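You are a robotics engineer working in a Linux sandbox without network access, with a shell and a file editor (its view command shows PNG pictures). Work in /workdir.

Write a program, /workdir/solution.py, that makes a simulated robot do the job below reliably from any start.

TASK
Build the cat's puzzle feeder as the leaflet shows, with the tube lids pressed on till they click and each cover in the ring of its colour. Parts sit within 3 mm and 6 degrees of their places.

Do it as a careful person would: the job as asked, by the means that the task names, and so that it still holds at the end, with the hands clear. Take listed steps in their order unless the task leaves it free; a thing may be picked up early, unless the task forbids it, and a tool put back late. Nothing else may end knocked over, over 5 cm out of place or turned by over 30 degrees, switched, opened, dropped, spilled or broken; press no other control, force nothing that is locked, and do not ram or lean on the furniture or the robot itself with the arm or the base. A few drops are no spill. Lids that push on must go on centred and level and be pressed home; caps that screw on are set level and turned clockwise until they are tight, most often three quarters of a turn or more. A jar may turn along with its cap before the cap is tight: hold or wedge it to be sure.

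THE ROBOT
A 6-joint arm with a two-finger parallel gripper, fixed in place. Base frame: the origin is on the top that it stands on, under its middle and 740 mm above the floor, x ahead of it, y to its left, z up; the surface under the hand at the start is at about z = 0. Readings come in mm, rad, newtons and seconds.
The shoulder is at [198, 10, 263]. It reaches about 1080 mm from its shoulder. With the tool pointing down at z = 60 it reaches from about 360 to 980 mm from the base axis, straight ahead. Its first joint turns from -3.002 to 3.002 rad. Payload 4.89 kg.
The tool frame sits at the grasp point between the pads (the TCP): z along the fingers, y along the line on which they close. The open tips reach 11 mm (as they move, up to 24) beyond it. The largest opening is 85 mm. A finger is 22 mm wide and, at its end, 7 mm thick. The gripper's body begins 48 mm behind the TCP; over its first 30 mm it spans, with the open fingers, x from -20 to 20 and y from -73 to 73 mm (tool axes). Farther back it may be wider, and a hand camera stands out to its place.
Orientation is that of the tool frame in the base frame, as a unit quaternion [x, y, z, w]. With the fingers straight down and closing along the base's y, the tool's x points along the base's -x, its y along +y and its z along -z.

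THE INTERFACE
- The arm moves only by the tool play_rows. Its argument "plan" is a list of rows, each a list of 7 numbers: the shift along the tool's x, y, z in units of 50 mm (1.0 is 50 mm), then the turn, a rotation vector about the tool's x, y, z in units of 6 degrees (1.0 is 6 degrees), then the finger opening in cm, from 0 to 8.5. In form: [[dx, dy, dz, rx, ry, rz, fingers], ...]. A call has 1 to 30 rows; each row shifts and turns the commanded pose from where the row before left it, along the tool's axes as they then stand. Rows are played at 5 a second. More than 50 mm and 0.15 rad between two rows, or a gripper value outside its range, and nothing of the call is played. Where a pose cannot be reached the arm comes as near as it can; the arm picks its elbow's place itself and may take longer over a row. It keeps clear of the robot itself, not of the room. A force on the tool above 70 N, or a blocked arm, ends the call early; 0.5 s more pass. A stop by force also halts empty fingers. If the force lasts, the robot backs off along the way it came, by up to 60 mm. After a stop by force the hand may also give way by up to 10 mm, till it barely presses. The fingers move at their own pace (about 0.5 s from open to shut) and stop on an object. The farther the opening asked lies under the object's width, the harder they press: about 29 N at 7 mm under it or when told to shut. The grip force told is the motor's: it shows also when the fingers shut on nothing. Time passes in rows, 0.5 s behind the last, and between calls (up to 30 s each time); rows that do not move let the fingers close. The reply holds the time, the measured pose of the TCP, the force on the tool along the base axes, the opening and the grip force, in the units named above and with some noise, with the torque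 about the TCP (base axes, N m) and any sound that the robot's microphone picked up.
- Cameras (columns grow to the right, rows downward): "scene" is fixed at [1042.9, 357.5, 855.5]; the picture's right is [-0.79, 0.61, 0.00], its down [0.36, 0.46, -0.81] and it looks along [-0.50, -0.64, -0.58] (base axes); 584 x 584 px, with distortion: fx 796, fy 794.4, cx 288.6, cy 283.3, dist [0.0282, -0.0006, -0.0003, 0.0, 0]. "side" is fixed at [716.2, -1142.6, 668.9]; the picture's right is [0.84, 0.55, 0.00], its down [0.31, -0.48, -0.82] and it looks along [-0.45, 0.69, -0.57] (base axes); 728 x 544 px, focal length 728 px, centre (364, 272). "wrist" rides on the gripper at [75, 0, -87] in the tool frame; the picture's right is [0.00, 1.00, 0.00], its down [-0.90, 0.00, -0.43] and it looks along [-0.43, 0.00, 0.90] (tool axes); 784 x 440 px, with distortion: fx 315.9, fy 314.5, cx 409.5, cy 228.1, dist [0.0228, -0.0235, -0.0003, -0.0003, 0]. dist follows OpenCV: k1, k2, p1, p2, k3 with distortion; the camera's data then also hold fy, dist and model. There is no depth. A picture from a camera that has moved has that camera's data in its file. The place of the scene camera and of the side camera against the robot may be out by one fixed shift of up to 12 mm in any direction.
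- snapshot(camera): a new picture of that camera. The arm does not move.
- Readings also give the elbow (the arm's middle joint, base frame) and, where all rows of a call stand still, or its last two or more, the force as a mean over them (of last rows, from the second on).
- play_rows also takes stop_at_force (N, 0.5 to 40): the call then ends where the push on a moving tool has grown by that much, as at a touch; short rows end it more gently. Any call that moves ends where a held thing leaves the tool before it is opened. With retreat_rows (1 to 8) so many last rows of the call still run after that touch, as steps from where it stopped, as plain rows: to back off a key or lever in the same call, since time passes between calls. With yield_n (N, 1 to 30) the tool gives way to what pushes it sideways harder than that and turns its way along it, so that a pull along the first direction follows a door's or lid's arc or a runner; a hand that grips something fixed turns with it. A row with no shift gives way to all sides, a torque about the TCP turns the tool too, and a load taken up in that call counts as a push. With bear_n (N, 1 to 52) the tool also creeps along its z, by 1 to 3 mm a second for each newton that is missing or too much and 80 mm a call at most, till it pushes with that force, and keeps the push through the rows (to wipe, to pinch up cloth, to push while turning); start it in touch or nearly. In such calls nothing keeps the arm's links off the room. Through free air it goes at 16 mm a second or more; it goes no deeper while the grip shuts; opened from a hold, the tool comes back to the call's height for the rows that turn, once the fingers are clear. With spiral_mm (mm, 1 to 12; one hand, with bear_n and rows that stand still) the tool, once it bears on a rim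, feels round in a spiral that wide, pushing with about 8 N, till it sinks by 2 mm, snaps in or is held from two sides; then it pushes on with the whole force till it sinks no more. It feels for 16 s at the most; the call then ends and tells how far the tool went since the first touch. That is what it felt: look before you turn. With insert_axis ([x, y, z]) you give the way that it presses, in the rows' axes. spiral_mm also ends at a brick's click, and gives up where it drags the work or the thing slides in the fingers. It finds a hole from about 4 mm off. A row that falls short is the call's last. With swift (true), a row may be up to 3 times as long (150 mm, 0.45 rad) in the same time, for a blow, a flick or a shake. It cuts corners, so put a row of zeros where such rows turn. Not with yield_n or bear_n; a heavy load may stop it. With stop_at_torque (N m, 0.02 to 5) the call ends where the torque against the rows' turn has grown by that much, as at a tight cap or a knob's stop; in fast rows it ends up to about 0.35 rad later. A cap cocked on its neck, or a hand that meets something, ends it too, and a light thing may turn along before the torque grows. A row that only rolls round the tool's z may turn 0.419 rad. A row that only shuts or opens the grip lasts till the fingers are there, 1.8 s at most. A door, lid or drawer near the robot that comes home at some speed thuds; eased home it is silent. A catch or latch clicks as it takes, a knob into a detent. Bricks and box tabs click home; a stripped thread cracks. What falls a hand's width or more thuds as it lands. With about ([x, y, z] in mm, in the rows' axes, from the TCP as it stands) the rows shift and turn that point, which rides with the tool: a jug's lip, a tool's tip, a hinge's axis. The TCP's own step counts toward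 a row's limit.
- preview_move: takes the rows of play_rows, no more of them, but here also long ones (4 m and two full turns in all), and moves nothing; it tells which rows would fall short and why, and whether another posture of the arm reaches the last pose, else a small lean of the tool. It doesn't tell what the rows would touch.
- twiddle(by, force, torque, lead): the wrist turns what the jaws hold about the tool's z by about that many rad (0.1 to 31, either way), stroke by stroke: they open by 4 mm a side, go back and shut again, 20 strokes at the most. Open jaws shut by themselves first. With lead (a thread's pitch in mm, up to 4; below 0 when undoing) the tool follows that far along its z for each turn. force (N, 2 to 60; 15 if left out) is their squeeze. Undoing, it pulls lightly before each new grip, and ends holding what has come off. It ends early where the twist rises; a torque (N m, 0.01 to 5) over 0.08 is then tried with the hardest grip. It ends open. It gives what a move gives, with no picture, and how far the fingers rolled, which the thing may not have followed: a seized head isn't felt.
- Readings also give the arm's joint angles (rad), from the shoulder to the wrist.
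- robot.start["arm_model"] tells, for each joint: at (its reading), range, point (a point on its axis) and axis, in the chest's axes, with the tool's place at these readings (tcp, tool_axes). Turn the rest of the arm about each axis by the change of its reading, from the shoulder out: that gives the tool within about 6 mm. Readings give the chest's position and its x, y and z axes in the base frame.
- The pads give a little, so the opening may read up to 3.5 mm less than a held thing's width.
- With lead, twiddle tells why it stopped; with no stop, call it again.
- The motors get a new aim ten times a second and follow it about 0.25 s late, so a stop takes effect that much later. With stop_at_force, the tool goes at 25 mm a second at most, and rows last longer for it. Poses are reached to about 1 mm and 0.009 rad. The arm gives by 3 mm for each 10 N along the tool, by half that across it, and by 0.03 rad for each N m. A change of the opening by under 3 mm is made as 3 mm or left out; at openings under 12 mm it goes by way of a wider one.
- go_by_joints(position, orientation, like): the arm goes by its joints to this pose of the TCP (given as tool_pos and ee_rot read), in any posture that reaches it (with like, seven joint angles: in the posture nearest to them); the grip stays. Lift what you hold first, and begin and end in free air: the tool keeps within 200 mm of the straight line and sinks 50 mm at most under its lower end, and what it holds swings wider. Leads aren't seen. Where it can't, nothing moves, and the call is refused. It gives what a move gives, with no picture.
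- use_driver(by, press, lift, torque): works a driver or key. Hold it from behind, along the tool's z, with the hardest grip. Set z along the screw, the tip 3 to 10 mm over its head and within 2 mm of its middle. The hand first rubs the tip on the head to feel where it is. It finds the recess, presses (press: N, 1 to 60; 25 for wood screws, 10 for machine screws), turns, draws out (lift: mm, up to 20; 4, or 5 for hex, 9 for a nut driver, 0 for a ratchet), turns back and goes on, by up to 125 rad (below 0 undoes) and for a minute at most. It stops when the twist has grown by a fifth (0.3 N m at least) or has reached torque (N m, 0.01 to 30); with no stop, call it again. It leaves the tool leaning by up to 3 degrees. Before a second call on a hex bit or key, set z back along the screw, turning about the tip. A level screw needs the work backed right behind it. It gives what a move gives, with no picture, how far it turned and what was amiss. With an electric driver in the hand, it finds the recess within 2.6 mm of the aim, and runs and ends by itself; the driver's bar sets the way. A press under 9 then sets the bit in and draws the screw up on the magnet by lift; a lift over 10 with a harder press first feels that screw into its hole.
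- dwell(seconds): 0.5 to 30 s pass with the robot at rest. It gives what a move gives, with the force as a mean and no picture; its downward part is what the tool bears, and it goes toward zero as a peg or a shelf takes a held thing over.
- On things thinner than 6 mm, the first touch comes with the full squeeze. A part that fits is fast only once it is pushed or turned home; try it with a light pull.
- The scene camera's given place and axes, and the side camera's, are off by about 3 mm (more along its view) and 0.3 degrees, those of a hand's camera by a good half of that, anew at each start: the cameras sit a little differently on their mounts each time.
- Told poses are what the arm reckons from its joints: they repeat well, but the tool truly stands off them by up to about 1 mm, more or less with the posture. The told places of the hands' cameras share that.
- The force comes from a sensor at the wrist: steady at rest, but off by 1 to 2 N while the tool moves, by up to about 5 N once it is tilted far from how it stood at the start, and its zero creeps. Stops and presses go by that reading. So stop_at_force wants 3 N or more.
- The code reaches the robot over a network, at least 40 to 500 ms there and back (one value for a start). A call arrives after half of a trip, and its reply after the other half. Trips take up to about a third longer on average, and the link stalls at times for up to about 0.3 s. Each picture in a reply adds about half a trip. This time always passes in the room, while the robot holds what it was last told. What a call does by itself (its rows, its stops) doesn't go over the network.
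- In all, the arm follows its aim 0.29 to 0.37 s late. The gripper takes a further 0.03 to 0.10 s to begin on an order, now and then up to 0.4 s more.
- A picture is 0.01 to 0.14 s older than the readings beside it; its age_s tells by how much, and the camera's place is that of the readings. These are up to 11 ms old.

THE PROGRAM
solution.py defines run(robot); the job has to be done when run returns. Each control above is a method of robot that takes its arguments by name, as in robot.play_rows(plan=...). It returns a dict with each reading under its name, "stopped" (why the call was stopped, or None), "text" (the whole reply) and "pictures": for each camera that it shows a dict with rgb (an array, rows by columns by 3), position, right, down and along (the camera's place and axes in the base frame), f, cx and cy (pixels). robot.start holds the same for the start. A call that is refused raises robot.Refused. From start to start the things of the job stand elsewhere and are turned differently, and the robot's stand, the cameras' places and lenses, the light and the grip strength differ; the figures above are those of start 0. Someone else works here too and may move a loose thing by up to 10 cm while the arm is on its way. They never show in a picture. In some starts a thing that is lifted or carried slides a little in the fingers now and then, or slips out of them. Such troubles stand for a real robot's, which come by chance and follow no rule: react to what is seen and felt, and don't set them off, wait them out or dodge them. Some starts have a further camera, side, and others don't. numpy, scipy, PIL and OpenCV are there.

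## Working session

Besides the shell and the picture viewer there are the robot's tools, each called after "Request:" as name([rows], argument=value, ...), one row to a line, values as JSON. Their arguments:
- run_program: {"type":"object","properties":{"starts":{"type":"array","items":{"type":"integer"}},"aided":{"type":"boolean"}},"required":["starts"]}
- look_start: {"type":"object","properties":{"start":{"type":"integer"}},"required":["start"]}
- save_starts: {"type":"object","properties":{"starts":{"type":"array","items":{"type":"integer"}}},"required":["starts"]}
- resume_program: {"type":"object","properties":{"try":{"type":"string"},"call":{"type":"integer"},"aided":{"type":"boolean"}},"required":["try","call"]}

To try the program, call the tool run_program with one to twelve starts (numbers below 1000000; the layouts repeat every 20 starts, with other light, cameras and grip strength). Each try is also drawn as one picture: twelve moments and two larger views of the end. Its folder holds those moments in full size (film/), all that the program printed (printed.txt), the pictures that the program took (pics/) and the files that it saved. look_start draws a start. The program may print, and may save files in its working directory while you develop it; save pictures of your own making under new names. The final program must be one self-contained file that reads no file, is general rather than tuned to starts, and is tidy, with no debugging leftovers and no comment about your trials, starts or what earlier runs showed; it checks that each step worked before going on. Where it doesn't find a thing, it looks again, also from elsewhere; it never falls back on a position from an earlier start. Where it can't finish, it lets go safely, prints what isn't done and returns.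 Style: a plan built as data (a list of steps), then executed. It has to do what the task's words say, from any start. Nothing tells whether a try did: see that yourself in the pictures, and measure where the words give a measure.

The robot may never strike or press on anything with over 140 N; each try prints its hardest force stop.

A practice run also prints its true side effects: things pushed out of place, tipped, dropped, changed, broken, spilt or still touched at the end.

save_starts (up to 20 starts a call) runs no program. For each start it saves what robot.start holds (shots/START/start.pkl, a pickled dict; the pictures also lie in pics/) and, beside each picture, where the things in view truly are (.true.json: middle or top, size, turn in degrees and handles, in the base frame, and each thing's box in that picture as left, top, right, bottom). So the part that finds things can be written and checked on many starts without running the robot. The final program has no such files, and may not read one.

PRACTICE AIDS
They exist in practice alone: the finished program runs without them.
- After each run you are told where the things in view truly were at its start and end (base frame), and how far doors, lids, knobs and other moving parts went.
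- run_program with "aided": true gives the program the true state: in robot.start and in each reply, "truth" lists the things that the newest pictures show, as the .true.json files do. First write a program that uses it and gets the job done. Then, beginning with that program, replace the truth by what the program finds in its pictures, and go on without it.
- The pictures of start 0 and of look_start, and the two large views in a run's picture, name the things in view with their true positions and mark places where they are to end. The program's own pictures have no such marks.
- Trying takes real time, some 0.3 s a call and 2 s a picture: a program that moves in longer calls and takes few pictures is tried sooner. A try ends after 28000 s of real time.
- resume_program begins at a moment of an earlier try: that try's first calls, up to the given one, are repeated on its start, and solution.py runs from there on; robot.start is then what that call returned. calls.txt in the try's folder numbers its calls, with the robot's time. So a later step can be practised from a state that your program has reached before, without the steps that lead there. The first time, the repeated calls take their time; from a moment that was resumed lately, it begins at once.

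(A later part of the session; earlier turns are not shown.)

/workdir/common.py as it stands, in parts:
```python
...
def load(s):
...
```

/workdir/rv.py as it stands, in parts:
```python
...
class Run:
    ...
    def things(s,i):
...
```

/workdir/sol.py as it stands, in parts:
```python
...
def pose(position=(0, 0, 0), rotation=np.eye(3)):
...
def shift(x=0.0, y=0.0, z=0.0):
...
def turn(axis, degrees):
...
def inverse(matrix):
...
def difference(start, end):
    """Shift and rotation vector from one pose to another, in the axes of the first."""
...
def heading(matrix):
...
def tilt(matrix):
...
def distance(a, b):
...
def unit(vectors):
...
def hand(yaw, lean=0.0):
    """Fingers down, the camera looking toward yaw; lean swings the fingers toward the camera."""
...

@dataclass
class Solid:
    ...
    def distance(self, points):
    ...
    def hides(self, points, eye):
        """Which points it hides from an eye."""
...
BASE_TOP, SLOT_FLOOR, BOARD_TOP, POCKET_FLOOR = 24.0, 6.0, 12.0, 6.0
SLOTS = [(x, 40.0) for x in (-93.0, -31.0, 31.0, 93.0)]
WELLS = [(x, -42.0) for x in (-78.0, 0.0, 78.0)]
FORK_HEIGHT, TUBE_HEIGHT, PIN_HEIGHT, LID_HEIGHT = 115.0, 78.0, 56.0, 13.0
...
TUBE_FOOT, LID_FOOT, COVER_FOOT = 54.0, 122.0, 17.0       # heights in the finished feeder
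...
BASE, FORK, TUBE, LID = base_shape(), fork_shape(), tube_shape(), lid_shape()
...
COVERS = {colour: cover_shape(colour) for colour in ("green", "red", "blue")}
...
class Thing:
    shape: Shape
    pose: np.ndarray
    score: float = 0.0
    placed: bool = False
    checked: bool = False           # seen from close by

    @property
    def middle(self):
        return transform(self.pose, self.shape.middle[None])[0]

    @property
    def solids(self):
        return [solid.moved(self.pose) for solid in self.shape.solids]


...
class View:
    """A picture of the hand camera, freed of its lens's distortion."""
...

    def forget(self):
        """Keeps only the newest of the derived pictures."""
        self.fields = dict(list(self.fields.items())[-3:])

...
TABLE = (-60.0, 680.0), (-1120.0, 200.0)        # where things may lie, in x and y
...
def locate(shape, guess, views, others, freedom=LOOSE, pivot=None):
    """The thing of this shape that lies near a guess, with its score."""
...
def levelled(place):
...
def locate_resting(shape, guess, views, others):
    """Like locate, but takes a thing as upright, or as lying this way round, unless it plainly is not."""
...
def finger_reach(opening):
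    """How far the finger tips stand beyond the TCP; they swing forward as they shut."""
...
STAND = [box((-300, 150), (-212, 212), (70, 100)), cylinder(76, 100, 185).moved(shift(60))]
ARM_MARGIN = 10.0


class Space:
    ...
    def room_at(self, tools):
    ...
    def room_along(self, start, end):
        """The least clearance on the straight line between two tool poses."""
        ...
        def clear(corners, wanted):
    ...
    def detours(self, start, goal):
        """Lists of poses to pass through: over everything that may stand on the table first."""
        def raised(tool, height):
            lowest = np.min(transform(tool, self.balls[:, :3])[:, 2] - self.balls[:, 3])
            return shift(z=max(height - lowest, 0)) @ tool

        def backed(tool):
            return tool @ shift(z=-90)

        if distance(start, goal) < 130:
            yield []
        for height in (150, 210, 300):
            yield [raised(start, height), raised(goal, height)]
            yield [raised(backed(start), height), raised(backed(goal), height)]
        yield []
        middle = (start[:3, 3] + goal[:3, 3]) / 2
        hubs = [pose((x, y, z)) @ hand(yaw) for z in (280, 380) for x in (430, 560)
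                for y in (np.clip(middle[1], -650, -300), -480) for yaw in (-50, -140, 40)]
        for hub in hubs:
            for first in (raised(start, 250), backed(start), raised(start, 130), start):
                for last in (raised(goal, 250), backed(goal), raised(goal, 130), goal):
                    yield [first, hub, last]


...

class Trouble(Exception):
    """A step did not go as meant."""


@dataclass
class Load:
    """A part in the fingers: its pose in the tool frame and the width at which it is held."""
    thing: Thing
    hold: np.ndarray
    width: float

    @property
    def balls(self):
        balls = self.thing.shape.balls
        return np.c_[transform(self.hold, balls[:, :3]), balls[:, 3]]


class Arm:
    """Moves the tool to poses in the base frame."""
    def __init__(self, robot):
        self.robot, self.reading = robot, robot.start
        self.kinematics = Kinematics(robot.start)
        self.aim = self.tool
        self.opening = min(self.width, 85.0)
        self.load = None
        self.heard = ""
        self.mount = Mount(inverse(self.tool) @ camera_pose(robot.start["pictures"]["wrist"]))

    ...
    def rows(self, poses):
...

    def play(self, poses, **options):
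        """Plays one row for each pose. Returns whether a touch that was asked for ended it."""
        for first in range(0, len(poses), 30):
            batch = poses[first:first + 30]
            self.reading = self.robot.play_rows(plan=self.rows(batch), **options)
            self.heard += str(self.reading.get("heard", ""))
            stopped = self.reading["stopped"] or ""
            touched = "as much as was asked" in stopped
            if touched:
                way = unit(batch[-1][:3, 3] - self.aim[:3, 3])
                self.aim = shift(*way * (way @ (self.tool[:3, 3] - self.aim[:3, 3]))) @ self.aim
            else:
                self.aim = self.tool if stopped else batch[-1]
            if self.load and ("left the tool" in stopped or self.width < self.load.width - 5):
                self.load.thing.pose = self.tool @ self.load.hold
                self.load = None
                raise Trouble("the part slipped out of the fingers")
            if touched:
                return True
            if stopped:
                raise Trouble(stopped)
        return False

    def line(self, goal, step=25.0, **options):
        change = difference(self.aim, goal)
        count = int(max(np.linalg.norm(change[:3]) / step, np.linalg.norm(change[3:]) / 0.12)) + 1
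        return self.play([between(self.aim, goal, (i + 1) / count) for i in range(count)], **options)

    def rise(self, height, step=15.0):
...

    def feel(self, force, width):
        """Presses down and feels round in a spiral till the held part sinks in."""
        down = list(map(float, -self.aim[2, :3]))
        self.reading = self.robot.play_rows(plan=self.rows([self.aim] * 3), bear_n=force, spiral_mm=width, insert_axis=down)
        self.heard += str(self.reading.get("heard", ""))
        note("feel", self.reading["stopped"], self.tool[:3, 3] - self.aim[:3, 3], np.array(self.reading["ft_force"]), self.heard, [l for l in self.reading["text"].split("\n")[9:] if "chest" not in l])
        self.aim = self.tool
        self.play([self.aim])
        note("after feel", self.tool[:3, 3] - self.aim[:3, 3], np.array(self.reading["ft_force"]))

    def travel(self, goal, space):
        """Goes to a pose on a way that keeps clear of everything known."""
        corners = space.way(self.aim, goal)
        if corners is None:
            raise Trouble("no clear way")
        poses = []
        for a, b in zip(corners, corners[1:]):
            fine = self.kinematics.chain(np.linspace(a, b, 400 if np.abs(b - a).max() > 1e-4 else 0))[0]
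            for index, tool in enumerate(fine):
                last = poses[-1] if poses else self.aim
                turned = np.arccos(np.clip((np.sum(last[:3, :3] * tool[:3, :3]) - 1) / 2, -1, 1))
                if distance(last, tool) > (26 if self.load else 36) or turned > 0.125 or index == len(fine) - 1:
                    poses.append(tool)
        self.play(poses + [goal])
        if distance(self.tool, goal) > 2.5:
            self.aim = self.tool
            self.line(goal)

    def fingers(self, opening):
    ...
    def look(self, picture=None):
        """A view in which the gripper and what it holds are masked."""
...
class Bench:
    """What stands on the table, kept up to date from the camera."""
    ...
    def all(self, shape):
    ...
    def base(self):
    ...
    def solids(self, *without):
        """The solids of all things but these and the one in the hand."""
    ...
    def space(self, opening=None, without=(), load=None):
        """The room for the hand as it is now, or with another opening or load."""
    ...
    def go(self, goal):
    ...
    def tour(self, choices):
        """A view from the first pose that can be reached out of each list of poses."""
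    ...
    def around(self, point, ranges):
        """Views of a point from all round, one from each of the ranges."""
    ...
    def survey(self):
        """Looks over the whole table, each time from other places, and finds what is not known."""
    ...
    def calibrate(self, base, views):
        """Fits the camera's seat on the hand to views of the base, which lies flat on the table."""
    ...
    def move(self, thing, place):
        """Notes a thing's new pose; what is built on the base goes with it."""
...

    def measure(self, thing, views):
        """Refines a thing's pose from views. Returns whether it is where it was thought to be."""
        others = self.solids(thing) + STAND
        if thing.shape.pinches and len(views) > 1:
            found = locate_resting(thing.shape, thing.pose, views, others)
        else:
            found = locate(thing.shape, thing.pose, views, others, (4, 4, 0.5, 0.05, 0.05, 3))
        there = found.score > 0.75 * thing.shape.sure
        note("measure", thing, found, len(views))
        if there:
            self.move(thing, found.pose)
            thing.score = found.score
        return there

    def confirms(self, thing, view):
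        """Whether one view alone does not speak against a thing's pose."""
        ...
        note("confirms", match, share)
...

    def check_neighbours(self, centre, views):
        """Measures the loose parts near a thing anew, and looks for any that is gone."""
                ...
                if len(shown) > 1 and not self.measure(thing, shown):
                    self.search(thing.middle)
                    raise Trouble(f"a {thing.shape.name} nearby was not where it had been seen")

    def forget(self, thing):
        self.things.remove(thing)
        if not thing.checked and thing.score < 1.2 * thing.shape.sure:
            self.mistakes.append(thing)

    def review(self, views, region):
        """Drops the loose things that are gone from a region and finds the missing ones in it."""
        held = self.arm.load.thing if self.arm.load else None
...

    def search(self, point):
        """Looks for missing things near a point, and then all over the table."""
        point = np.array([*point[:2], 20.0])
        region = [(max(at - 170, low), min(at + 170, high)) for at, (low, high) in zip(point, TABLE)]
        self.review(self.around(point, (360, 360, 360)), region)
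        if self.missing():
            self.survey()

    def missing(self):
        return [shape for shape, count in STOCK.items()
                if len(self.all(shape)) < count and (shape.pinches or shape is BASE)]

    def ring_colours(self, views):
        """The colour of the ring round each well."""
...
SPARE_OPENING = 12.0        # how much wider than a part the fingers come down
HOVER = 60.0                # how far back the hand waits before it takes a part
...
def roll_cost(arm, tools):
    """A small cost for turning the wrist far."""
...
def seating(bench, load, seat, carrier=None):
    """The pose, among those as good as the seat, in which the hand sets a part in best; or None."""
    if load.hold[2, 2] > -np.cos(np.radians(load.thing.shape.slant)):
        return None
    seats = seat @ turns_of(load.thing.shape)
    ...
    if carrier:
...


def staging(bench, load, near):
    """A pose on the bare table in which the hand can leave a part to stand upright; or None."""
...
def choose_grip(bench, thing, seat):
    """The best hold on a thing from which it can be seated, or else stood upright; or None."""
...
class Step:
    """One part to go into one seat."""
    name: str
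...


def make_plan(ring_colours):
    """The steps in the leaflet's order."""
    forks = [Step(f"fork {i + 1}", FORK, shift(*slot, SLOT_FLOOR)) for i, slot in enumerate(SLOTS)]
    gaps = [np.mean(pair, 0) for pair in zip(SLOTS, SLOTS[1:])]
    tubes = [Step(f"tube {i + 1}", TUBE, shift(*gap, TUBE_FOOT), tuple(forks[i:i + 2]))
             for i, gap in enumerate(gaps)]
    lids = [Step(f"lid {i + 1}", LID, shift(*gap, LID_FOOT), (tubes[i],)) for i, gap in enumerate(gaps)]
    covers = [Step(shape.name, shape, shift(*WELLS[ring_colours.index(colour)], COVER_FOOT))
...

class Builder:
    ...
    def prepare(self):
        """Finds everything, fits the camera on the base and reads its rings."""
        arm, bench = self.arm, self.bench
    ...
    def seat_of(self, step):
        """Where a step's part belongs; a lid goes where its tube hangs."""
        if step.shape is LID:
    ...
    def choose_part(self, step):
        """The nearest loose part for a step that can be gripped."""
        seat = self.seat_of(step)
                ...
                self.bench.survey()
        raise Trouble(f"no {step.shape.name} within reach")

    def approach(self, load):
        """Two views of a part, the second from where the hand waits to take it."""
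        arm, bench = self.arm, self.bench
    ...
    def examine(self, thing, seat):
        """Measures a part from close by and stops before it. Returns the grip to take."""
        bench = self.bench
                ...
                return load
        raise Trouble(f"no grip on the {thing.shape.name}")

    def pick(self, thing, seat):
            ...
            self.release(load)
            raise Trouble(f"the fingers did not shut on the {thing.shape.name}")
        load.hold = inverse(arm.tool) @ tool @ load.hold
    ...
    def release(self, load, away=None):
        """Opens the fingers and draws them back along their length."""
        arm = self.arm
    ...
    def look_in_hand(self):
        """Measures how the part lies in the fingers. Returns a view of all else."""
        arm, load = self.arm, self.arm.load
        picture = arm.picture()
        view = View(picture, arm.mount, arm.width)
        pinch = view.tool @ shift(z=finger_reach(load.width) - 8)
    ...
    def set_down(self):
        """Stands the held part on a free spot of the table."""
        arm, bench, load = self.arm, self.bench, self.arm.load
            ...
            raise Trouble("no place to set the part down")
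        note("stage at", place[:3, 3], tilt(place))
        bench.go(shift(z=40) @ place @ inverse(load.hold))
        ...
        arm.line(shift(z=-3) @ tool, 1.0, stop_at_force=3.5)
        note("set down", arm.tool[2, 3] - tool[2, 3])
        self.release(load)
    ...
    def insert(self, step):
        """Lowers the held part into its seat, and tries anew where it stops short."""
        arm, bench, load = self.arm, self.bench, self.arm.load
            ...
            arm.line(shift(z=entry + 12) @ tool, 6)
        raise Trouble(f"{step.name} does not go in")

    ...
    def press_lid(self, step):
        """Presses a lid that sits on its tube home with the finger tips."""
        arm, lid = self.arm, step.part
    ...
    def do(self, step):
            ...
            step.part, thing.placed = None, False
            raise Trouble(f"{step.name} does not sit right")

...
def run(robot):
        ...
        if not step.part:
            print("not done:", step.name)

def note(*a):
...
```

```bash
cd /workdir; python -c "
import numpy as np,glob
np.set_printoptions(precision=2,suppress=True,linewidth=170)
A=np.vstack([np.load(f) for f in glob.glob('runs/013_*/out.npy')])
for s in (0,1):
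  for k in (0,1):
    B=A[(A[:,0]==s)&(A[:,1]==k)][:,2:]; print(s,k,'mean',B.mean(0),'rms',np.sqrt((B**2).mean(0)),'max',np.abs(B).max(0))
B=A[A[:,1]==0]; print(np.corrcoef(B[:,2:].T)); print(B[:16])
"
```

```text
0 0 mean [ 0.02 -0.43 -0.05 -0.29  0.01 -0.39] rms [0.44 0.71 0.47 0.67 0.44 0.78] max [0.97 1.51 0.98 1.31 0.98 1.48]
0 1 mean [ 0.02 -0.44 -0.07 -0.33 -0.01 -0.04] rms [0.39 0.76 0.5  0.8  0.32 0.25] max [0.66 1.43 0.89 1.58 0.67 0.59]
1 0 mean [-0.1  -0.55 -0.03 -0.33 -0.01 -0.4 ] rms [0.48 0.91 0.51 0.74 0.51 0.76] max [1.09 1.61 0.92 1.48 1.   1.18]
1 1 mean [ 0.03 -0.46 -0.19 -0.41  0.19 -0.05] rms [0.5  0.76 0.43 0.82 0.37 0.36] max [1.16 1.52 0.96 1.49 0.74 0.64]
[[1.   0.38 0.66 0.27 0.7  0.32]
 [0.38 1.   0.43 0.8  0.36 0.84]
 [0.66 0.43 1.   0.25 0.87 0.31]
 [0.27 0.8  0.25 1.   0.3  0.93]
 [0.7  0.36 0.87 0.3  1.   0.31]
 [0.32 0.84 0.31 0.93 0.31 1.  ]]
[[ 0.    0.    0.97  0.54  0.61  0.16  0.61  0.06]
 [ 1.    0.    1.    0.48  0.92  0.28  0.82  0.38]
 [ 0.    0.    0.37  0.52  0.49  0.61  0.39  0.71]
 [ 1.    0.    0.23  0.03  0.79  0.18  0.99  0.38]
 [ 0.    0.    0.18  0.3   0.27 -0.01 -0.03  0.19]
 [ 1.    0.   -0.24  0.51  0.06  0.91 -0.24  0.71]
 [ 0.    0.    0.25 -0.35 -0.44  0.36  0.26  0.76]
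 [ 1.    0.   -0.4   0.12  0.61  0.18  0.61  0.08]
 [ 0.    0.    0.39  0.18  0.13  0.13  0.13  0.03]
 [ 1.    0.    0.01  0.46 -0.1   0.13 -0.1   0.33]
 [ 0.    0.    0.24  0.08 -0.1   0.81  0.    0.71]
 [ 1.    0.   -0.18  0.15 -0.02  1.28 -0.02  0.88]
 [ 0.    0.   -0.22  0.03 -0.12  0.55 -0.02  0.65]
 [ 1.    0.    0.06  0.37 -0.01  0.26 -0.31  0.36]
 [ 0.    0.   -0.6  -0.19  0.13 -0.28  0.03 -0.28]
 [ 1.    0.   -0.36 -0.29 -0.65 -0.47 -0.65 -0.47]]
```

```bash
cd /workdir
cat > ed.py <<'EOF'
def sub(f,a,b,c=1):
    s=open(f).read(); assert a in s,(f,a); open(f,'w').write(s.replace(a,b) if c==0 else s.replace(a,b,c))
def cut(f,a,b,new):
    s=open(f).read(); i=s.index(a); j=s.index(b,i+1) if b else len(s); open(f,'w').write(s[:i]+new+s[j:])
EOF
python - <<'EOF'
from ed import *
f='src/60_arm.py'
cut(f,'class Trouble','@dataclass','''class Trouble(Exception):
    """A step did not go as meant. near is a point round which to look, lost a thing that is gone."""

    def __init__(self, text, near=None, lost=None):
        super().__init__(text)
        self.near, self.lost = near, lost


''')
cut(f,'    def play(','    def line(','''    def play(self, poses, **options):
        """Plays one row for each pose. Returns whether a touch that was asked for ended it."""
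        while poses:
            batch, poses = poses[:30], poses[30:]
            try:
                self.reading = self.robot.play_rows(plan=self.rows(batch), **options)
            except self.robot.Refused as refusal:
                raise Trouble(f"a move was refused: {refusal}") from refusal
            self.clicked |= "snap" in str(self.reading.get("heard"))
            stopped = self.reading["stopped"] or ""
            touched = "as much as was asked" in stopped
            if touched:
                way = unit(batch[-1][:3, 3] - [self.aim, *batch][-2][:3, 3])
                self.aim = shift(*way * (way @ (self.tool - batch[-1])[:3, 3])) @ batch[-1]
            else:
                self.aim = self.tool if stopped else batch[-1]
            if self.load and self.width < self.load.width - 5:
                thing, self.load = self.load.thing, None
                raise Trouble(f"the {thing.shape.name} slipped out", self.tool[:3, 3], thing)
            if touched:
                return True
            if "left the tool" in stopped:
                poses = batch[np.argmin([distance(tool, self.aim) for tool in batch]):] + poses
            elif stopped:
                raise Trouble(stopped, self.tool[:3, 3])
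        return False

''')
cut(f,'    def feel(','    def travel(','''    def sink(self, line, depth, **options):
        """Goes slowly down the vertical through a pose, taking up what the arm stands beside it."""
        start = shift(*(line - self.tool)[:2, 3]) @ self.aim
        depths = np.linspace(0, depth, max(int(depth / 1.5), 1) + 1)[1:]
        return self.play([shift(z=-down) @ start for down in depths], **options)

''')
sub(f,'self.heard = ""','self.clicked = False')
sub('src/20_shapes.py','    checked: bool = False           # seen from close by\n','    checked: bool = False           # seen from close by\n    tries: int = 0                  # how often the hand has gone for it\n')
f='src/70_bench.py'
cut(f,'    def measure(','    def confirms(','''    def measure(self, thing, views, flat=False):
        """Refines a thing's pose from views. Returns whether it is where it was thought to be.

        With flat, its height and tilt are taken as known.
        """
        others = self.solids(thing) + STAND
        if thing.shape.pinches and len(views) > 1 and not flat:
            found = locate_resting(thing.shape, thing.pose, views, others)
        else:
            found = locate(thing.shape, thing.pose, views, others, (4, 4, 0.02, 0.01, 0.01, 3))
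        there = found.score > 0.75 * thing.shape.sure
        note("measure", thing, found, len(views))
        if there:
            self.move(thing, found.pose)
            thing.score = found.score
        return there

''')
sub(f,'''                    self.search(thing.middle)
                    raise Trouble(f"a {thing.shape.name} nearby was not where it had been seen")''','''                    raise Trouble(f"a {thing.shape.name} nearby has moved", thing.middle, thing)''')
cut(f,'    def forget(','    def review(','''    def forget(self, thing):
        """Drops a thing; one that was never seen well will not be believed at that place again."""
        self.things.remove(thing)
        if not thing.checked and thing.score < 0.9 * thing.shape.sure:
            self.mistakes.append(thing)

''')
cut(f,'    def search(','    def missing(','''    def search(self, point):
        """Looks round a point for what has changed there. Returns the views."""
        point = np.array([*point[:2], 20.0])
        region = [(max(at - 190, low), min(at + 190, high)) for at, (low, high) in zip(point, TABLE)]
        views = self.around(point, (350, 330, 350, 330))
        if len(views) > 1:
            self.review(views, region)
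        return views

''')
f='src/75_grip.py'
sub(f,'''    if load.hold[2, 2] > -np.cos(np.radians(load.thing.shape.slant)):
        return None''','''    if 180 - tilt(load.hold) > load.thing.shape.slant or tilt(load.thing.pose) > 6:
        return None''')
EOF
cat > src/80_build.py <<'EOF'

# ---------------------------------------------------------------- the steps

@dataclass(eq=False)
class Step:
    """One part to go into one seat."""
    name: str
    shape: Shape
    seat: np.ndarray            # in the frame of the base
    needs: tuple = ()           # the steps whose parts carry this one
    part: Thing = None          # the part that sits there, once the step is done
    tries: int = 0


def make_plan(ring_colours):
    """The steps in the leaflet's order."""
    forks = [Step(f"fork {i + 1}", FORK, shift(*slot, SLOT_FLOOR)) for i, slot in enumerate(SLOTS)]
    gaps = [np.mean(pair, 0) for pair in zip(SLOTS, SLOTS[1:])]
    tubes = [Step(f"tube {i + 1}", TUBE, shift(*gap, TUBE_FOOT), tuple(forks[i:i + 2]))
             for i, gap in enumerate(gaps)]
    lids = [Step(f"lid {i + 1}", LID, shift(*gap, LID_FOOT), (tubes[i],)) for i, gap in enumerate(gaps)]
    covers = [Step(shape.name, shape, shift(*WELLS[ring_colours.index(colour)], COVER_FOOT))
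              for colour, shape in COVERS.items()]
    return forks + tubes + lids + covers


# offsets along the tool's x and y, tried in turn where a part does not go in
NUDGES = [(0, 0), (1, 0), (-1, 0), (0, 0.9), (0, -0.9), (2, 0), (-2, 0), (0, 0)]
STEP_TRIES, TROUBLE_LIMIT = 7, 30


class Builder:
    def __init__(self, robot):
        self.arm = Arm(robot)
        self.bench = Bench(self.arm)
        self.steps = []

    # ---- getting ready

    def prepare(self):
        """Finds everything, fits the camera on the base and reads its rings."""
        arm, bench = self.arm, self.bench
        arm.rise(max(370 - arm.aim[2, 3], 0), 30)
        for _ in range(2):
            bench.survey()
            if not bench.missing():
                break
        views = bench.around(bench.base.middle, (230, 330, 230, 330, 230, 330))
        if not bench.measure(bench.base, views):
            raise Trouble("the base has moved", bench.base.middle)
        bench.calibrate(bench.base, views)
        note("mount", difference(pose(), arm.mount.error)[:3], np.degrees(difference(pose(), arm.mount.error)[3:]), len(views))
        self.steps = make_plan(bench.ring_colours(views))

    def seat_of(self, step):
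        """Where a step's part belongs; a lid goes where its tube hangs."""
        if step.shape is LID:
            return step.needs[0].part.pose @ shift(z=LID_FOOT - TUBE_FOOT)
        return self.bench.base.pose @ step.seat

    # ---- taking a part

    def choose_part(self, step):
        """The nearest loose part for a step that can be gripped."""
        for again in (False, True):
            if again:
                self.bench.survey()
            seat = self.seat_of(step)
            loose = [thing for thing in self.bench.all(step.shape) if not thing.placed]
            for thing in sorted(loose, key=lambda thing: distance(thing.pose, seat) + 100 * thing.tries):
                if choose_grip(self.bench, thing, seat):
                    return thing
        step.tries += 2
        raise Trouble(f"no {step.shape.name} within reach")

    def approach(self, load):
        """Two views of a part, the second from where the hand waits to take it."""
        arm, bench = self.arm, self.bench
        tool = load.thing.pose @ inverse(load.hold)
        arm.fingers(load.width + SPARE_OPENING)
        sides = np.array([tool @ shift(z=-back) @ turn(Z, roll)
                          for back in (140, 100, 190) for roll in (90, -90, 135, -135, 50, -50, 0)])
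        sides = sides[np.argsort(np.arange(len(sides)) // 2 + roll_cost(arm, sides), kind="stable")]
        others, middle = bench.solids(load.thing) + STAND, load.thing.middle[None]
        open_sides = [side for side in sides
                      if not any(solid.hides(middle, (side @ arm.mount.told)[:3, 3])[0] for solid in others)]
        views = bench.tour([open_sides or sides])
        bench.go(tool @ shift(z=-HOVER))
        return views + [arm.look()]

    def examine(self, thing, seat):
        """Measures a part from close by and stops before it. Returns the grip to take."""
        bench = self.bench
        load = choose_grip(bench, thing, seat)
        for _ in range(3):
            if load is None:
                break
            views = self.approach(load)
            if not (bench.measure(thing, views) and bench.confirms(thing, views[-1])):
                raise Trouble(f"the {thing.shape.name} is not where it was seen", thing.middle, thing)
            thing.checked = True
            bench.check_neighbours(thing, views)
            load = choose_grip(bench, thing, seat)
            if load and distance(thing.pose @ inverse(load.hold) @ shift(z=-HOVER), self.arm.aim) < 40:
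                return load
        raise Trouble(f"no grip on the {thing.shape.name}", thing.middle)

    def pick(self, thing, seat):
        arm = self.arm
        load = self.examine(thing, seat)
        tool = thing.pose @ inverse(load.hold)
        note("grip", thing, "lean", 180 - tilt(tool), "rel", 180 - tilt(load.hold), "hold", load.hold[:3, 3])
        arm.fingers(load.width + SPARE_OPENING)
        self.bench.go(tool @ shift(z=-HOVER))
        if arm.line(tool, 4.5, stop_at_force=5) and distance(arm.tool, tool) > 2.5:
            arm.line(tool @ shift(z=-HOVER), 10)
            raise Trouble(f"the fingers met something before the {thing.shape.name}", thing.middle)
        arm.fingers(load.width - 9)
        note("closed", arm.width, difference(tool, arm.tool)[:3])
        if not -4.5 < arm.width - load.width < 2.5:
            self.release(load)
            raise Trouble(f"the fingers did not shut on the {thing.shape.name}", thing.middle, thing)
        load.hold = inverse(arm.tool) @ thing.pose
        load.hold[1, 3] = 0
        arm.load = load
        arm.rise(25, 6)

    def release(self, load):
        """Opens the fingers and draws them back along their length."""
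        arm = self.arm
        if arm.load:
            load.thing.pose, arm.load = arm.tool @ load.hold, None
        arm.fingers(load.width + SPARE_OPENING)
        arm.line(arm.aim @ shift(z=-HOVER), 15)

    def look_in_hand(self):
        """Measures how the part lies in the fingers. Returns a view of all else.

        One view tells depth poorly, so the depth of the hold is kept unless it has plainly slid.
        """
        arm, load = self.arm, self.arm.load
        picture = arm.picture()
        view = View(picture, arm.mount, arm.width)
        held, pinch = view.tool @ load.hold, view.tool @ shift(z=finger_reach(load.width) - 8)
        steady, slid = (locate(load.thing.shape, held, [view], [], freedom, pinch)
                        for freedom in ((2, 0.7, 0.02, 0.1, 0.2, 1), (6, 0.7, 6, 1, 15, 2)))
        apart = difference(steady.pose, slid.pose)
        plain = slid.score > steady.score + 0.04 and (abs(apart[2]) > 2.5 or np.linalg.norm(apart[3:5]) > 0.05)
        found = slid if plain else steady
        note("in hand", steady.score, slid.score, "SLID" if plain else "", "change", (inverse(view.tool) @ found.pose - load.hold)[:3, 3], np.degrees(difference(held, found.pose)[3:]), "apart", apart[:3], np.degrees(apart[3:]))
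        if found.score > 0.5 * load.thing.shape.sure:
            load.hold = inverse(view.tool) @ found.pose
        return arm.look(picture)

    def set_down(self):
        """Stands the held part on a free spot of the table."""
        arm, bench, load = self.arm, self.bench, self.arm.load
        place = staging(bench, load, arm.aim[:3, 3] * [1, 1, 0])
        if place is None:
            raise Trouble(f"no place to set the {load.thing.shape.name} down")
        note("stage at", place[:3, 3], tilt(place))
        bench.go(shift(z=40) @ place @ inverse(load.hold))
        self.look_in_hand()
        tool = place @ inverse(load.hold)
        if bench.space(arm.width, [load.thing]).room_at([tool])[0] < 0:
            raise Trouble(f"the {load.thing.shape.name} has slid in the fingers")
        arm.line(shift(z=12) @ tool, 12)
        arm.sink(tool, 15, stop_at_force=3.5)
        note("set down", arm.tool[2, 3] - tool[2, 3])
        self.release(load)
        load.thing.pose = shift(*load.thing.pose[:2, 3]) @ turn(Z, heading(load.thing.pose))
        if tilt(place) > 5:
            bench.forget(load.thing)
            bench.search(load.thing.middle)

    # ---- seating a part

    def aim_at(self, step, spin, views):
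        """Measures the held part and its seat. Returns the tool pose that brings them together."""
        views.append(self.look_in_hand())
        carrier = step.needs[0].part if step.shape is LID else self.bench.base
        if not self.bench.measure(carrier, views[-2:], flat=True):
            self.arm.rise(max(CARRY - (self.arm.aim @ self.arm.load.hold)[2, 3], 0))
            raise Trouble(f"the {carrier.shape.name} has moved", carrier.middle)
        return self.seat_of(step) @ spin @ inverse(self.arm.load.hold)

    def lower(self, shape, tool):
        """Lowers the held part till it touches. Returns how far it stays above its seat."""
        arm = self.arm
        arm.line(shift(z=shape.entry + 5) @ tool)
        arm.sink(tool, shape.entry + 8, stop_at_force=4)
        short = arm.tool[2, 3] - tool[2, 3]
        note("lower", arm.tool[:3, 3] - tool[:3, 3], arm.clicked, np.array(arm.reading["ft_force"]))
        if 2 < short < shape.entry - 3:
            self.push(tool, 17 if shape is LID else 8, tool[2, 3] + 1 if shape is not LID else 0)
        return arm.tool[2, 3] - tool[2, 3]

    def insert(self, step):
        """Lowers the held part into its seat, and tries anew where it stops short."""
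        arm, load, entry = self.arm, self.arm.load, step.shape.entry
        seat = seating(self.bench, load, self.seat_of(step), step.shape is LID)
        spin, views = inverse(self.seat_of(step)) @ seat, []
        above = shift(z=max(CARRY - seat[2, 3], 50))
        self.bench.go(above @ seat @ inverse(load.hold))
        tool = self.aim_at(step, spin, views)
        arm.line(above @ tool)
        arm.clicked = False
        blocked = arm.line(shift(z=entry + 12) @ tool, 5, stop_at_force=5)
        for nudge in [] if blocked else NUDGES:
            tool = self.aim_at(step, spin, views)
            tool = shift(*(tool[:2, :2] @ nudge)) @ tool
            short = self.lower(step.shape, tool)
            if arm.clicked or short < (entry - 3 if step.shape is LID else 2.5):
                return
            if short > entry + 1:
                load.hold = load.hold @ shift(z=entry - min(short, entry + 5))
            arm.line(shift(z=entry + 12) @ tool, 6)
        arm.line(above @ tool, 12)
        load.doubtful = True
        raise Trouble(f"{step.name} does not go in", seat[:3, 3])

    def push(self, line, force, lowest=0.0):
        """Presses down with growing force till a click or a height, and eases off again."""
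        arm, start = self.arm, self.arm.aim
        while (not arm.clicked and arm.reading["ft_force"][2] < force and arm.tool[2, 3] > lowest
               and distance(start, arm.aim) < 20 + force / 4):
            arm.sink(line, 1.6)
            note("push", arm.tool[:3, 3] - line[:3, 3], np.array(arm.reading["ft_force"]), arm.clicked)
        arm.line(shift(z=arm.tool[2, 3]) @ pose((*line[:2, 3], 0), line[:3, :3]))

    def press_lid(self, lid):
        """Presses a lid that sits on its tube home with the finger tips."""
        arm = self.arm
        arm.fingers(22)
        top = pose(lid.pose[:3, 3] + (LID_HEIGHT + finger_reach(22)) * Z) @ hand(heading(arm.aim) + 180)
        arm.line(shift(z=14) @ top, 15)
        arm.sink(top, 20, stop_at_force=4)
        self.push(top, 54)
        arm.rise(HOVER)

    # ---- checking

    def in_seat(self, step, part):
        """Whether a part, as measured, is where a step wants it."""
        seat, middle = self.seat_of(step), shift(*step.shape.middle)
        turned = (heading(part.pose) - heading(seat) + 90) % 180 - 90 if step.shape.period else 0.0
        off = difference(seat @ middle, part.pose @ middle)[:3]
        note("in seat", step.name, off, tilt(part.pose), turned)
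        return np.linalg.norm(off) < 2.8 and max(tilt(part.pose), abs(turned)) < 5.5

    def accept(self, step, part):
        step.part, part.placed = part, True
        part.pose = levelled(part.pose)
        part.pose[2, 3] = self.seat_of(step)[2, 3]

    def inspect(self, step, part):
        """Whether a part that has just been let go sits in its seat; in doubt it looks all round."""
        arm, bench = self.arm, self.bench
        bench.go(shift(z=15) @ arm.aim)
        views = [arm.look()]
        views += bench.tour([[shift(z=up) @ arm.aim @ turn(Z, roll) for up in (0, 50) for roll in (70, -70)]])
        for again in (False, True):
            if again:
                views = bench.around(part.middle, (230, 230, 230))
            bench.measure(bench.base, views)
            seen = bench.measure(part, views)
            if seen and self.in_seat(step, part):
                return True
        if not seen:
            raise Trouble(f"{step.name} is not in its seat", part.middle, part)
        return False

    def audit(self, views):
        """Reopens the steps whose parts have left their seats, and notes parts in open seats."""
        bench = self.bench
        for step in self.steps:
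            if step.part and not any(other.part and step in other.needs for other in self.steps):
                part, shown = step.part, bench.shown(step.part, views)
                if len(shown) > 1:
                    seen = bench.measure(part, shown)
                    if seen and (step.shape is LID or self.in_seat(step, part)):
                        self.accept(step, part)
                    else:
                        step.part, part.placed = None, False
                        if not seen:
                            bench.forget(part)
            elif not step.part and step.shape in bench.missing() and all(need.part for need in step.needs):
                found = locate_resting(step.shape, self.seat_of(step), views, bench.solids() + STAND)
                note("audit", step.name, found)
                if found.score > 1.1 * step.shape.sure:
                    bench.things.append(found)
                    if step.shape is not LID and self.in_seat(step, found):
                        self.accept(step, found)

    # ---- the whole job

    def fetch(self, step):
        """Gets a part into a hold from which it can be seated, by way of the table if need be."""
        arm = self.arm
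        for _ in range(4):
            if not arm.load:
                thing = self.choose_part(step)
                thing.tries += 1
                self.pick(thing, self.seat_of(step))
            self.look_in_hand()
            load = arm.load
            if load.thing.shape is step.shape and not load.doubtful:
                if seating(self.bench, load, self.seat_of(step)) is not None:
                    return load
            self.set_down()
            load.thing.tries = -10
        raise Trouble(f"no hold from which {step.name} can be seated")

    def do(self, step):
        load = self.fetch(step)
        load.thing.tries = 0
        self.insert(step)
        self.release(load)
        if step.shape is LID and not self.arm.clicked:
            self.press_lid(load.thing)
        load.thing.pose = self.seat_of(step) @ turn(Z, heading(inverse(self.seat_of(step)) @ load.thing.pose))
        seated = self.inspect(step, load.thing)
        if not (self.arm.clicked if step.shape is LID else seated):
            raise Trouble(f"{step.name} does not sit right")
        self.accept(step, load.thing)

    def look_into(self, point):
        """Gets the hand clear and brings what is known about a place up to date."""
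        arm, bench = self.arm, self.bench
        if not arm.load:
            arm.fingers(max(arm.opening, arm.width + 8))
        if bench.space().room_along(arm.aim, shift(z=60) @ arm.aim) > -3:
            arm.rise(60)
        views = bench.search(point)
        if not bench.all(BASE):
            bench.survey()
        self.audit(views)
        if bench.missing():
            bench.survey()

    def next_step(self):
        for step in self.steps:
            if not step.part and step.tries < STEP_TRIES and all(need.part for need in step.needs):
                return step
        return None

    def build(self):
        """Works through the plan, taking up a step anew after trouble, and checks the result."""
        bench, doubt, troubles = self.bench, None, 0
        while troubles < TROUBLE_LIMIT:
            try:
                if doubt is not None:
                    point, doubt = doubt, None
                    self.look_into(point)
                if not self.steps:
                    self.prepare()
                while step := self.next_step():
                    step.tries += 1
                    note("STEP", step.name, step.tries)
                    self.do(step)
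                if self.arm.load:
                    self.set_down()
                views = bench.around(bench.base.middle + 50 * Z, (290, 290, 290))
                if not bench.measure(bench.base, views):
                    raise Trouble("the base has moved", bench.base.middle)
                self.audit(views)
                if not self.next_step():
                    return
            except Trouble as trouble:
                note("TROUBLE", trouble)
                print(trouble)
                doubt, troubles = trouble.near, troubles + 1
                if trouble.lost in bench.things:
                    bench.forget(trouble.lost)

    def stand_back(self):
        """Lets go of a part that is still held, just over the table, and lifts the hand clear."""
        arm = self.arm
        try:
            if arm.load:
                arm.line(shift(z=-arm.aim[2, 3]) @ arm.aim, 4, stop_at_force=4)
                self.release(arm.load)
            self.bench.go(pose((470, -480, 340)) @ hand(-90))
        except Trouble as trouble:
            print(trouble)


def run(robot):
    builder = Builder(robot)
    builder.build()
    builder.stand_back()
    if not builder.steps:
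        print("not done: anything, for the base was not found")
    for step in builder.steps:
        if not step.part:
            print("not done:", step.name)
EOF
python - <<'EOF'
from ed import *
sub('src/60_arm.py','    width: float\n','    width: float\n    doubtful: bool = False      # it would not go in, so the hold may be other than thought\n')
sub('src/50_kin.py','for height in (150, 210, 300):','for height in (CARRY, 210, 300):')
sub('src/50_kin.py','ARM_MARGIN = 10.0\n','ARM_MARGIN = 10.0\nCARRY = 150.0           # a height that clears the parts and the finished feeder\n')
EOF
./build.sh sol.py; ./build.sh solution.py devrun.py; python -c "import sol"
```

```text
(no output)
```

Request:
run_program(starts=[0,1,2,3,4,5], aided=true)

```text
start 0: the program ran to its end; ended at 967 s after 497 calls; force stops 0; side effects: cat lid2 is still touched; picture: runs/014_start0/film.png
truly, at the start (base frame, mm): puzzle feeder base middle [348.0, -506.0, 12.0], turned 90.0 degrees; bamboo fork middle [214.0, -865.0, 58.0], turned -177.0 degrees; bamboo fork middle [305.0, -815.0, 64.0], turned 90.0 degrees; bamboo fork middle [305.0, -755.0, 64.0], turned 90.0 degrees; bamboo fork middle [476.0, -652.0, 58.0], turned -85.0 degrees; treat tube middle [308.0, -292.0, 45.0], turned 90.0 degrees; treat tube middle [308.0, -204.0, 45.0], turned 90.0 degrees; treat tube middle [308.0, -116.0, 45.0], turned 90.0 degrees; blue well cover middle [203.0, -622.0, 20.0], turned -134.0 degrees; red well cover middle [389.0, -700.0, 26.0], turned 90.0 degrees; green well cover middle [118.0, -774.0, 20.0], turned -55.0 degrees; tube lid middle [527.0, -248.0, 7.0], turned 96.0 degrees; tube lid middle [433.0, -183.0, 19.0], turned -166.0 degrees; tube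 lid middle [410.0, -66.0, 15.0], turned -100.0 degrees; puzzle feeder leaflet middle [43.0, -506.0, 133.0], turned 91.0 degrees; feeder tube board middle [346.0, -204.0, 6.0], turned 90.0 degrees
truly, at the end (base frame, mm): puzzle feeder base middle [360.0, -506.0, 12.0], turned 90.0 degrees; bamboo fork middle [324.0, -414.0, 65.0], turned -90.0 degrees; bamboo fork middle [320.0, -476.0, 64.0], turned 90.0 degrees; bamboo fork middle [320.0, -599.0, 64.0], turned 89.0 degrees; bamboo fork middle [320.0, -537.0, 64.0], turned -91.0 degrees; treat tube middle [320.0, -567.0, 93.0], turned 89.0 degrees; treat tube middle [320.0, -506.0, 93.0], turned 89.0 degrees; treat tube middle [324.0, -445.0, 94.0], turned 82.0 degrees; blue well cover middle [203.0, -622.0, 20.0], turned -134.0 degrees; red well cover middle [389.0, -700.0, 26.0], turned 90.0 degrees; green well cover middle [118.0, -774.0, 20.0], turned -55.0 degrees; tube lid middle [320.0, -567.0, 128.0], turned 126.0 degrees; tube lid middle [320.0, -506.0, 128.0], turned 37.0 degrees; tube lid middle [558.0, -440.0, 47.0], turned -91.0 degrees; feeder tube board middle [346.0, -204.0, 6.0], turned 90.0 degrees; feeder fork board middle [345.0, -785.0, 6.0], turned 90.0 degrees
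lid 2 does not sit right
lid 2 does not sit right
lid 3 does not sit right
the lid has slid in the fingers
ABORT

start 1: the program ran to its end; ended at 731 s after 350 calls; force stops 0; side effects: none; picture: runs/014_start1/film.png
truly, at the start (base frame, mm): puzzle feeder base middle [370.0, -553.0, 12.0], turned 85.0 degrees; bamboo fork middle [209.0, -854.0, 58.0], turned -11.0 degrees; bamboo fork middle [305.0, -865.0, 64.0], turned 90.0 degrees; bamboo fork middle [305.0, -805.0, 64.0], turned 90.0 degrees; bamboo fork middle [580.0, -830.0, 58.0], turned 172.0 degrees; treat tube middle [543.0, -235.0, 39.0], turned -84.0 degrees; treat tube middle [307.0, -265.0, 45.0], turned 90.0 degrees; treat tube middle [205.0, -228.0, 39.0], turned 64.0 degrees; blue well cover middle [389.0, -835.0, 26.0], turned 90.0 degrees; red well cover middle [389.0, -750.0, 26.0], turned 90.0 degrees; green well cover middle [596.0, -696.0, 20.0], turned 60.0 degrees; tube lid middle [383.0, -331.0, 19.0], turned -95.0 degrees; tube lid middle [440.0, -253.0, 17.0], turned -162.0 degrees; tube lid middle [182.0, -141.0, 7.0], turned 159.0 degrees; feeder tube board middle [345.0, -265.0, 6.0], turned 90.0 degrees
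truly, at the end (base frame, mm): puzzle feeder base middle [381.0, -555.0, 12.0], turned 89.0 degrees; bamboo fork middle [342.0, -523.0, 64.0], turned 89.0 degrees; bamboo fork middle [340.0, -584.0, 64.0], turned 89.0 degrees; bamboo fork middle [338.0, -647.0, 64.0], turned -91.0 degrees; bamboo fork middle [343.0, -461.0, 64.0], turned -91.0 degrees; treat tube middle [343.0, -492.0, 93.0], turned -91.0 degrees; treat tube middle [339.0, -615.0, 93.0], turned 89.0 degrees; treat tube middle [341.0, -554.0, 93.0], turned 89.0 degrees; blue well cover middle [389.0, -835.0, 26.0], turned 90.0 degrees; red well cover middle [389.0, -750.0, 26.0], turned 90.0 degrees; green well cover middle [596.0, -696.0, 20.0], turned 60.0 degrees; tube lid middle [340.0, -614.0, 133.0], turned -37.0 degrees; tube lid middle [440.0, -253.0, 17.0], turned -162.0 degrees; tube lid middle [182.0, -141.0, 7.0], turned 159.0 degrees; feeder fork board middle [345.0, -835.0, 6.0], turned 90.0 degrees; puzzle feeder leaflet middle [46.0, -586.0, 133.0], turned 94.0 degrees
fork 1 does not go in
the base has moved
lid 1 is not in its seat
the tube is not where it was seen
ABORT

start 2: the program ran to its end; ended at 831 s after 374 calls; force stops 0; side effects: none; picture: runs/014_start2/film.png
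truly, at the start (base frame, mm): puzzle feeder base middle [321.0, -598.0, 12.0], turned 91.0 degrees; bamboo fork middle [134.0, -952.0, 58.0], turned 138.0 degrees; bamboo fork middle [305.0, -915.0, 64.0], turned 90.0 degrees; bamboo fork middle [305.0, -855.0, 64.0], turned 90.0 degrees; bamboo fork middle [224.0, -812.0, 58.0], turned -150.0 degrees; treat tube middle [317.0, -381.0, 45.0], turned 91.0 degrees; treat tube middle [316.0, -293.0, 45.0], turned 91.0 degrees; treat tube middle [246.0, -371.0, 39.0], turned 38.0 degrees; blue well cover middle [557.0, -596.0, 20.0], turned -119.0 degrees; red well cover middle [389.0, -800.0, 26.0], turned 90.0 degrees; green well cover middle [608.0, -783.0, 20.0], turned -68.0 degrees; tube lid middle [452.0, -374.0, 16.0], turned -16.0 degrees; tube lid middle [435.0, -296.0, 19.0], turned -20.0 degrees; tube lid middle [323.0, -156.0, 16.0], turned -156.0 degrees; puzzle feeder leaflet middle [42.0, -587.0, 133.0], turned 85.0 degrees; feeder tube board middle [354.0, -292.0, 6.0], turned 91.0 degrees
truly, at the end (base frame, mm): puzzle feeder base middle [332.0, -600.0, 12.0], turned 93.0 degrees; bamboo fork middle [286.0, -509.0, 64.0], turned 93.0 degrees; bamboo fork middle [290.0, -571.0, 64.0], turned 94.0 degrees; bamboo fork middle [293.0, -633.0, 64.0], turned 93.0 degrees; bamboo fork middle [297.0, -695.0, 64.0], turned -87.0 degrees; treat tube middle [295.0, -665.0, 93.0], turned 93.0 degrees; treat tube middle [288.0, -541.0, 93.0], turned 94.0 degrees; treat tube middle [291.0, -602.0, 93.0], turned 94.0 degrees; blue well cover middle [557.0, -596.0, 20.0], turned -119.0 degrees; red well cover middle [389.0, -800.0, 26.0], turned 90.0 degrees; green well cover middle [608.0, -783.0, 20.0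], turned -68.0 degrees; tube lid middle [297.0, -665.0, 133.0], turned 77.0 degrees; tube lid middle [436.0, -296.0, 19.0], turned -20.0 degrees; tube lid middle [323.0, -156.0, 16.0], turned -156.0 degrees; puzzle feeder leaflet middle [42.0, -587.0, 133.0], turned 85.0 degrees; feeder fork board middle [345.0, -885.0, 6.0], turned 90.0 degrees
lid 1 is not in its seat
the fingers did not shut on the tube
no tube within reach
no tube within reach
ABORT

start 3: the program ran to its end; ended at 769 s after 295 calls; force stops 0; side effects: none; picture: runs/014_start3/film.png
truly, at the start (base frame, mm): puzzle feeder base middle [336.0, -499.0, 12.0], turned 94.0 degrees; bamboo fork middle [245.0, -825.0, 58.0], turned 1.0 degrees; bamboo fork middle [305.0, -815.0, 64.0], turned 90.0 degrees; bamboo fork middle [305.0, -755.0, 64.0], turned 90.0 degrees; bamboo fork middle [489.0, -556.0, 58.0], turned 94.0 degrees; treat tube middle [307.0, -303.0, 45.0], turned 90.0 degrees; treat tube middle [307.0, -215.0, 45.0], turned 90.0 degrees; treat tube middle [353.0, -36.0, 39.0], turned 174.0 degrees; blue well cover middle [133.0, -831.0, 20.0], turned -14.0 degrees; red well cover middle [389.0, -700.0, 26.0], turned 90.0 degrees; green well cover middle [524.0, -755.0, 20.0], turned 74.0 degrees; tube lid middle [474.0, -441.0, 7.0], turned 157.0 degrees; tube lid middle [555.0, -278.0, 7.0], turned -50.0 degrees; tube lid middle [483.0, 22.0, 7.0], turned -101.0 degrees; feeder tube board middle [345.0, -215.0, 6.0], turned 90.0 degrees
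truly, at the end (base frame, mm): puzzle feeder base middle [336.0, -499.0, 12.0], turned 94.0 degrees; bamboo fork middle [288.0, -409.0, 64.0], turned 94.0 degrees; bamboo fork middle [293.0, -471.0, 64.0], turned 94.0 degrees; bamboo fork middle [302.0, -594.0, 64.0], turned 95.0 degrees; bamboo fork middle [298.0, -533.0, 64.0], turned -86.0 degrees; treat tube middle [300.0, -564.0, 93.0], turned 94.0 degrees; treat tube middle [295.0, -503.0, 93.0], turned 95.0 degrees; treat tube middle [353.0, -36.0, 39.0], turned 174.0 degrees; blue well cover middle [133.0, -831.0, 20.0], turned -14.0 degrees; red well cover middle [389.0, -700.0, 26.0], turned 90.0 degrees; green well cover middle [524.0, -755.0, 20.0], turned 74.0 degrees; tube lid middle [474.0, -441.0, 7.0], turned 157.0 degrees; tube lid middle [555.0, -278.0, 7.0], turned -50.0 degrees; tube lid middle [483.0, 22.0, 7.0], turned -101.0 degrees; feeder fork board middle [345.0, -784.0, 6.0], turned 90.0 degrees; puzzle feeder leaflet middle [35.0, -539.0, 133.0], turned 87.0 degrees
fork 2 does not go in
no tube within reach
no tube within reach
no tube within reach
ABORT

start 4: the program ran to its end; ended at 1022 s after 601 calls; force stops 0; side effects: cat cover green is still touched; picture: runs/014_start4/film.png
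truly, at the start (base frame, mm): puzzle feeder base middle [325.0, -552.0, 12.0], turned 93.0 degrees; bamboo fork middle [145.0, -826.0, 58.0], turned 147.0 degrees; bamboo fork middle [319.0, -862.0, 64.0], turned 90.0 degrees; bamboo fork middle [319.0, -802.0, 64.0], turned 90.0 degrees; bamboo fork middle [227.0, -728.0, 58.0], turned -138.0 degrees; treat tube middle [307.0, -353.0, 45.0], turned 90.0 degrees; treat tube middle [307.0, -265.0, 45.0], turned 90.0 degrees; treat tube middle [192.0, -332.0, 39.0], turned -121.0 degrees; blue well cover middle [222.0, -853.0, 20.0], turned 105.0 degrees; red well cover middle [403.0, -746.0, 26.0], turned 90.0 degrees; green well cover middle [177.0, -990.0, 20.0], turned 109.0 degrees; tube lid middle [414.0, -224.0, 19.0], turned -60.0 degrees; tube lid middle [540.0, -268.0, 7.0], turned 57.0 degrees; tube lid middle [296.0, -195.0, 19.0], turned 17.0 degrees; feeder tube board middle [345.0, -265.0, 6.0], turned 90.0 degrees; teal t-shirt middle [293.0, 29.0, 34.0], its own corners (two of the hem, then the upper outer ends) [[293.0, 98.0, 2.0], [293.0, 41.0, 1.0], [199.0, 0.0, 1.0], [375.0, 88.0, 5.0]], the middle of its top edge [288.0, -62.0, 2.0], 21% lying open
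truly, at the end (base frame, mm): puzzle feeder base middle [323.0, -553.0, 12.0], turned 92.0 degrees; bamboo fork middle [281.0, -523.0, 64.0], turned 92.0 degrees; bamboo fork middle [279.0, -462.0, 64.0], turned 92.0 degrees; bamboo fork middle [284.0, -586.0, 64.0], turned 92.0 degrees; bamboo fork middle [287.0, -647.0, 64.0], turned -87.0 degrees; treat tube middle [285.0, -617.0, 93.0], turned 92.0 degrees; treat tube middle [280.0, -492.0, 93.0], turned 92.0 degrees; treat tube middle [282.0, -555.0, 93.0], turned -88.0 degrees; blue well cover middle [222.0, -853.0, 20.0], turned 105.0 degrees; red well cover middle [403.0, -746.0, 26.0], turned 90.0 degrees; green well cover middle [361.0, -474.0, 169.0], turned 124.0 degrees; tube lid middle [285.0, -617.0, 128.0], turned -103.0 degrees; tube lid middle [280.0, -492.0, 128.0], turned 89.0 degrees; tube lid middle [282.0, -555.0, 128.0], turned -24.0 degrees; feeder tube board middle [345.0, -265.0, 6.0], turned 90.0 degrees; puzzle feeder leaflet middle [45.0, -562.0, 133.0], turned 90.0 degrees
fork 2 does not go in
lid 1 does not sit right
lid 2 does not sit right
green cover does not go in
ABORT

start 5: the program ran to its end; ended at 715 s after 366 calls; force stops 0; side effects: cat tube2 is still touched; picture: runs/014_start5/film.png
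truly, at the start (base frame, mm): puzzle feeder base middle [345.0, -450.0, 12.0], turned 90.0 degrees; bamboo fork middle [548.0, -511.0, 58.0], turned -133.0 degrees; bamboo fork middle [305.0, -765.0, 64.0], turned 90.0 degrees; bamboo fork middle [305.0, -705.0, 64.0], turned 90.0 degrees; bamboo fork middle [195.0, -405.0, 58.0], turned 103.0 degrees; treat tube middle [307.0, -253.0, 45.0], turned 90.0 degrees; treat tube middle [307.0, -165.0, 45.0], turned 90.0 degrees; treat tube middle [307.0, -77.0, 45.0], turned 90.0 degrees; blue well cover middle [489.0, -709.0, 20.0], turned 42.0 degrees; red well cover middle [389.0, -650.0, 26.0], turned 90.0 degrees; green well cover middle [206.0, -671.0, 20.0], turned -14.0 degrees; tube lid middle [538.0, -154.0, 7.0], turned 90.0 degrees; tube lid middle [527.0, -296.0, 7.0], turned 3.0 degrees; tube lid middle [250.0, -50.0, 15.0], turned 83.0 degrees; puzzle feeder leaflet middle [41.0, -488.0, 133.0], turned 85.0 degrees; feeder tube board middle [345.0, -165.0, 6.0], turned 90.0 degrees
truly, at the end (base frame, mm): puzzle feeder base middle [357.0, -448.0, 12.0], turned 93.0 degrees; bamboo fork middle [315.0, -420.0, 64.0], turned -87.0 degrees; bamboo fork middle [312.0, -357.0, 64.0], turned 93.0 degrees; bamboo fork middle [322.0, -544.0, 64.0], turned 93.0 degrees; bamboo fork middle [318.0, -481.0, 64.0], turned 93.0 degrees; treat tube middle [320.0, -512.0, 93.0], turned 93.0 degrees; treat tube middle [317.0, -450.0, 93.0], turned 93.0 degrees; treat tube middle [315.0, -388.0, 117.0], turned 93.0 degrees; blue well cover middle [489.0, -709.0, 20.0], turned 42.0 degrees; red well cover middle [389.0, -650.0, 26.0], turned 90.0 degrees; green well cover middle [206.0, -671.0, 20.0], turned -14.0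 degrees; tube lid middle [538.0, -154.0, 7.0], turned 90.0 degrees; tube lid middle [322.0, -512.0, 133.0], turned 51.0 degrees; tube lid middle [250.0, -50.0, 15.0], turned 83.0 degrees; feeder tube board middle [345.0, -165.0, 6.0], turned 90.0 degrees; puzzle feeder leaflet middle [41.0, -488.0, 133.0], turned 85.0 degrees
lid 1 is not in its seat
the fingers did not shut on the tube
no clear way
no clear way
ABORT
```

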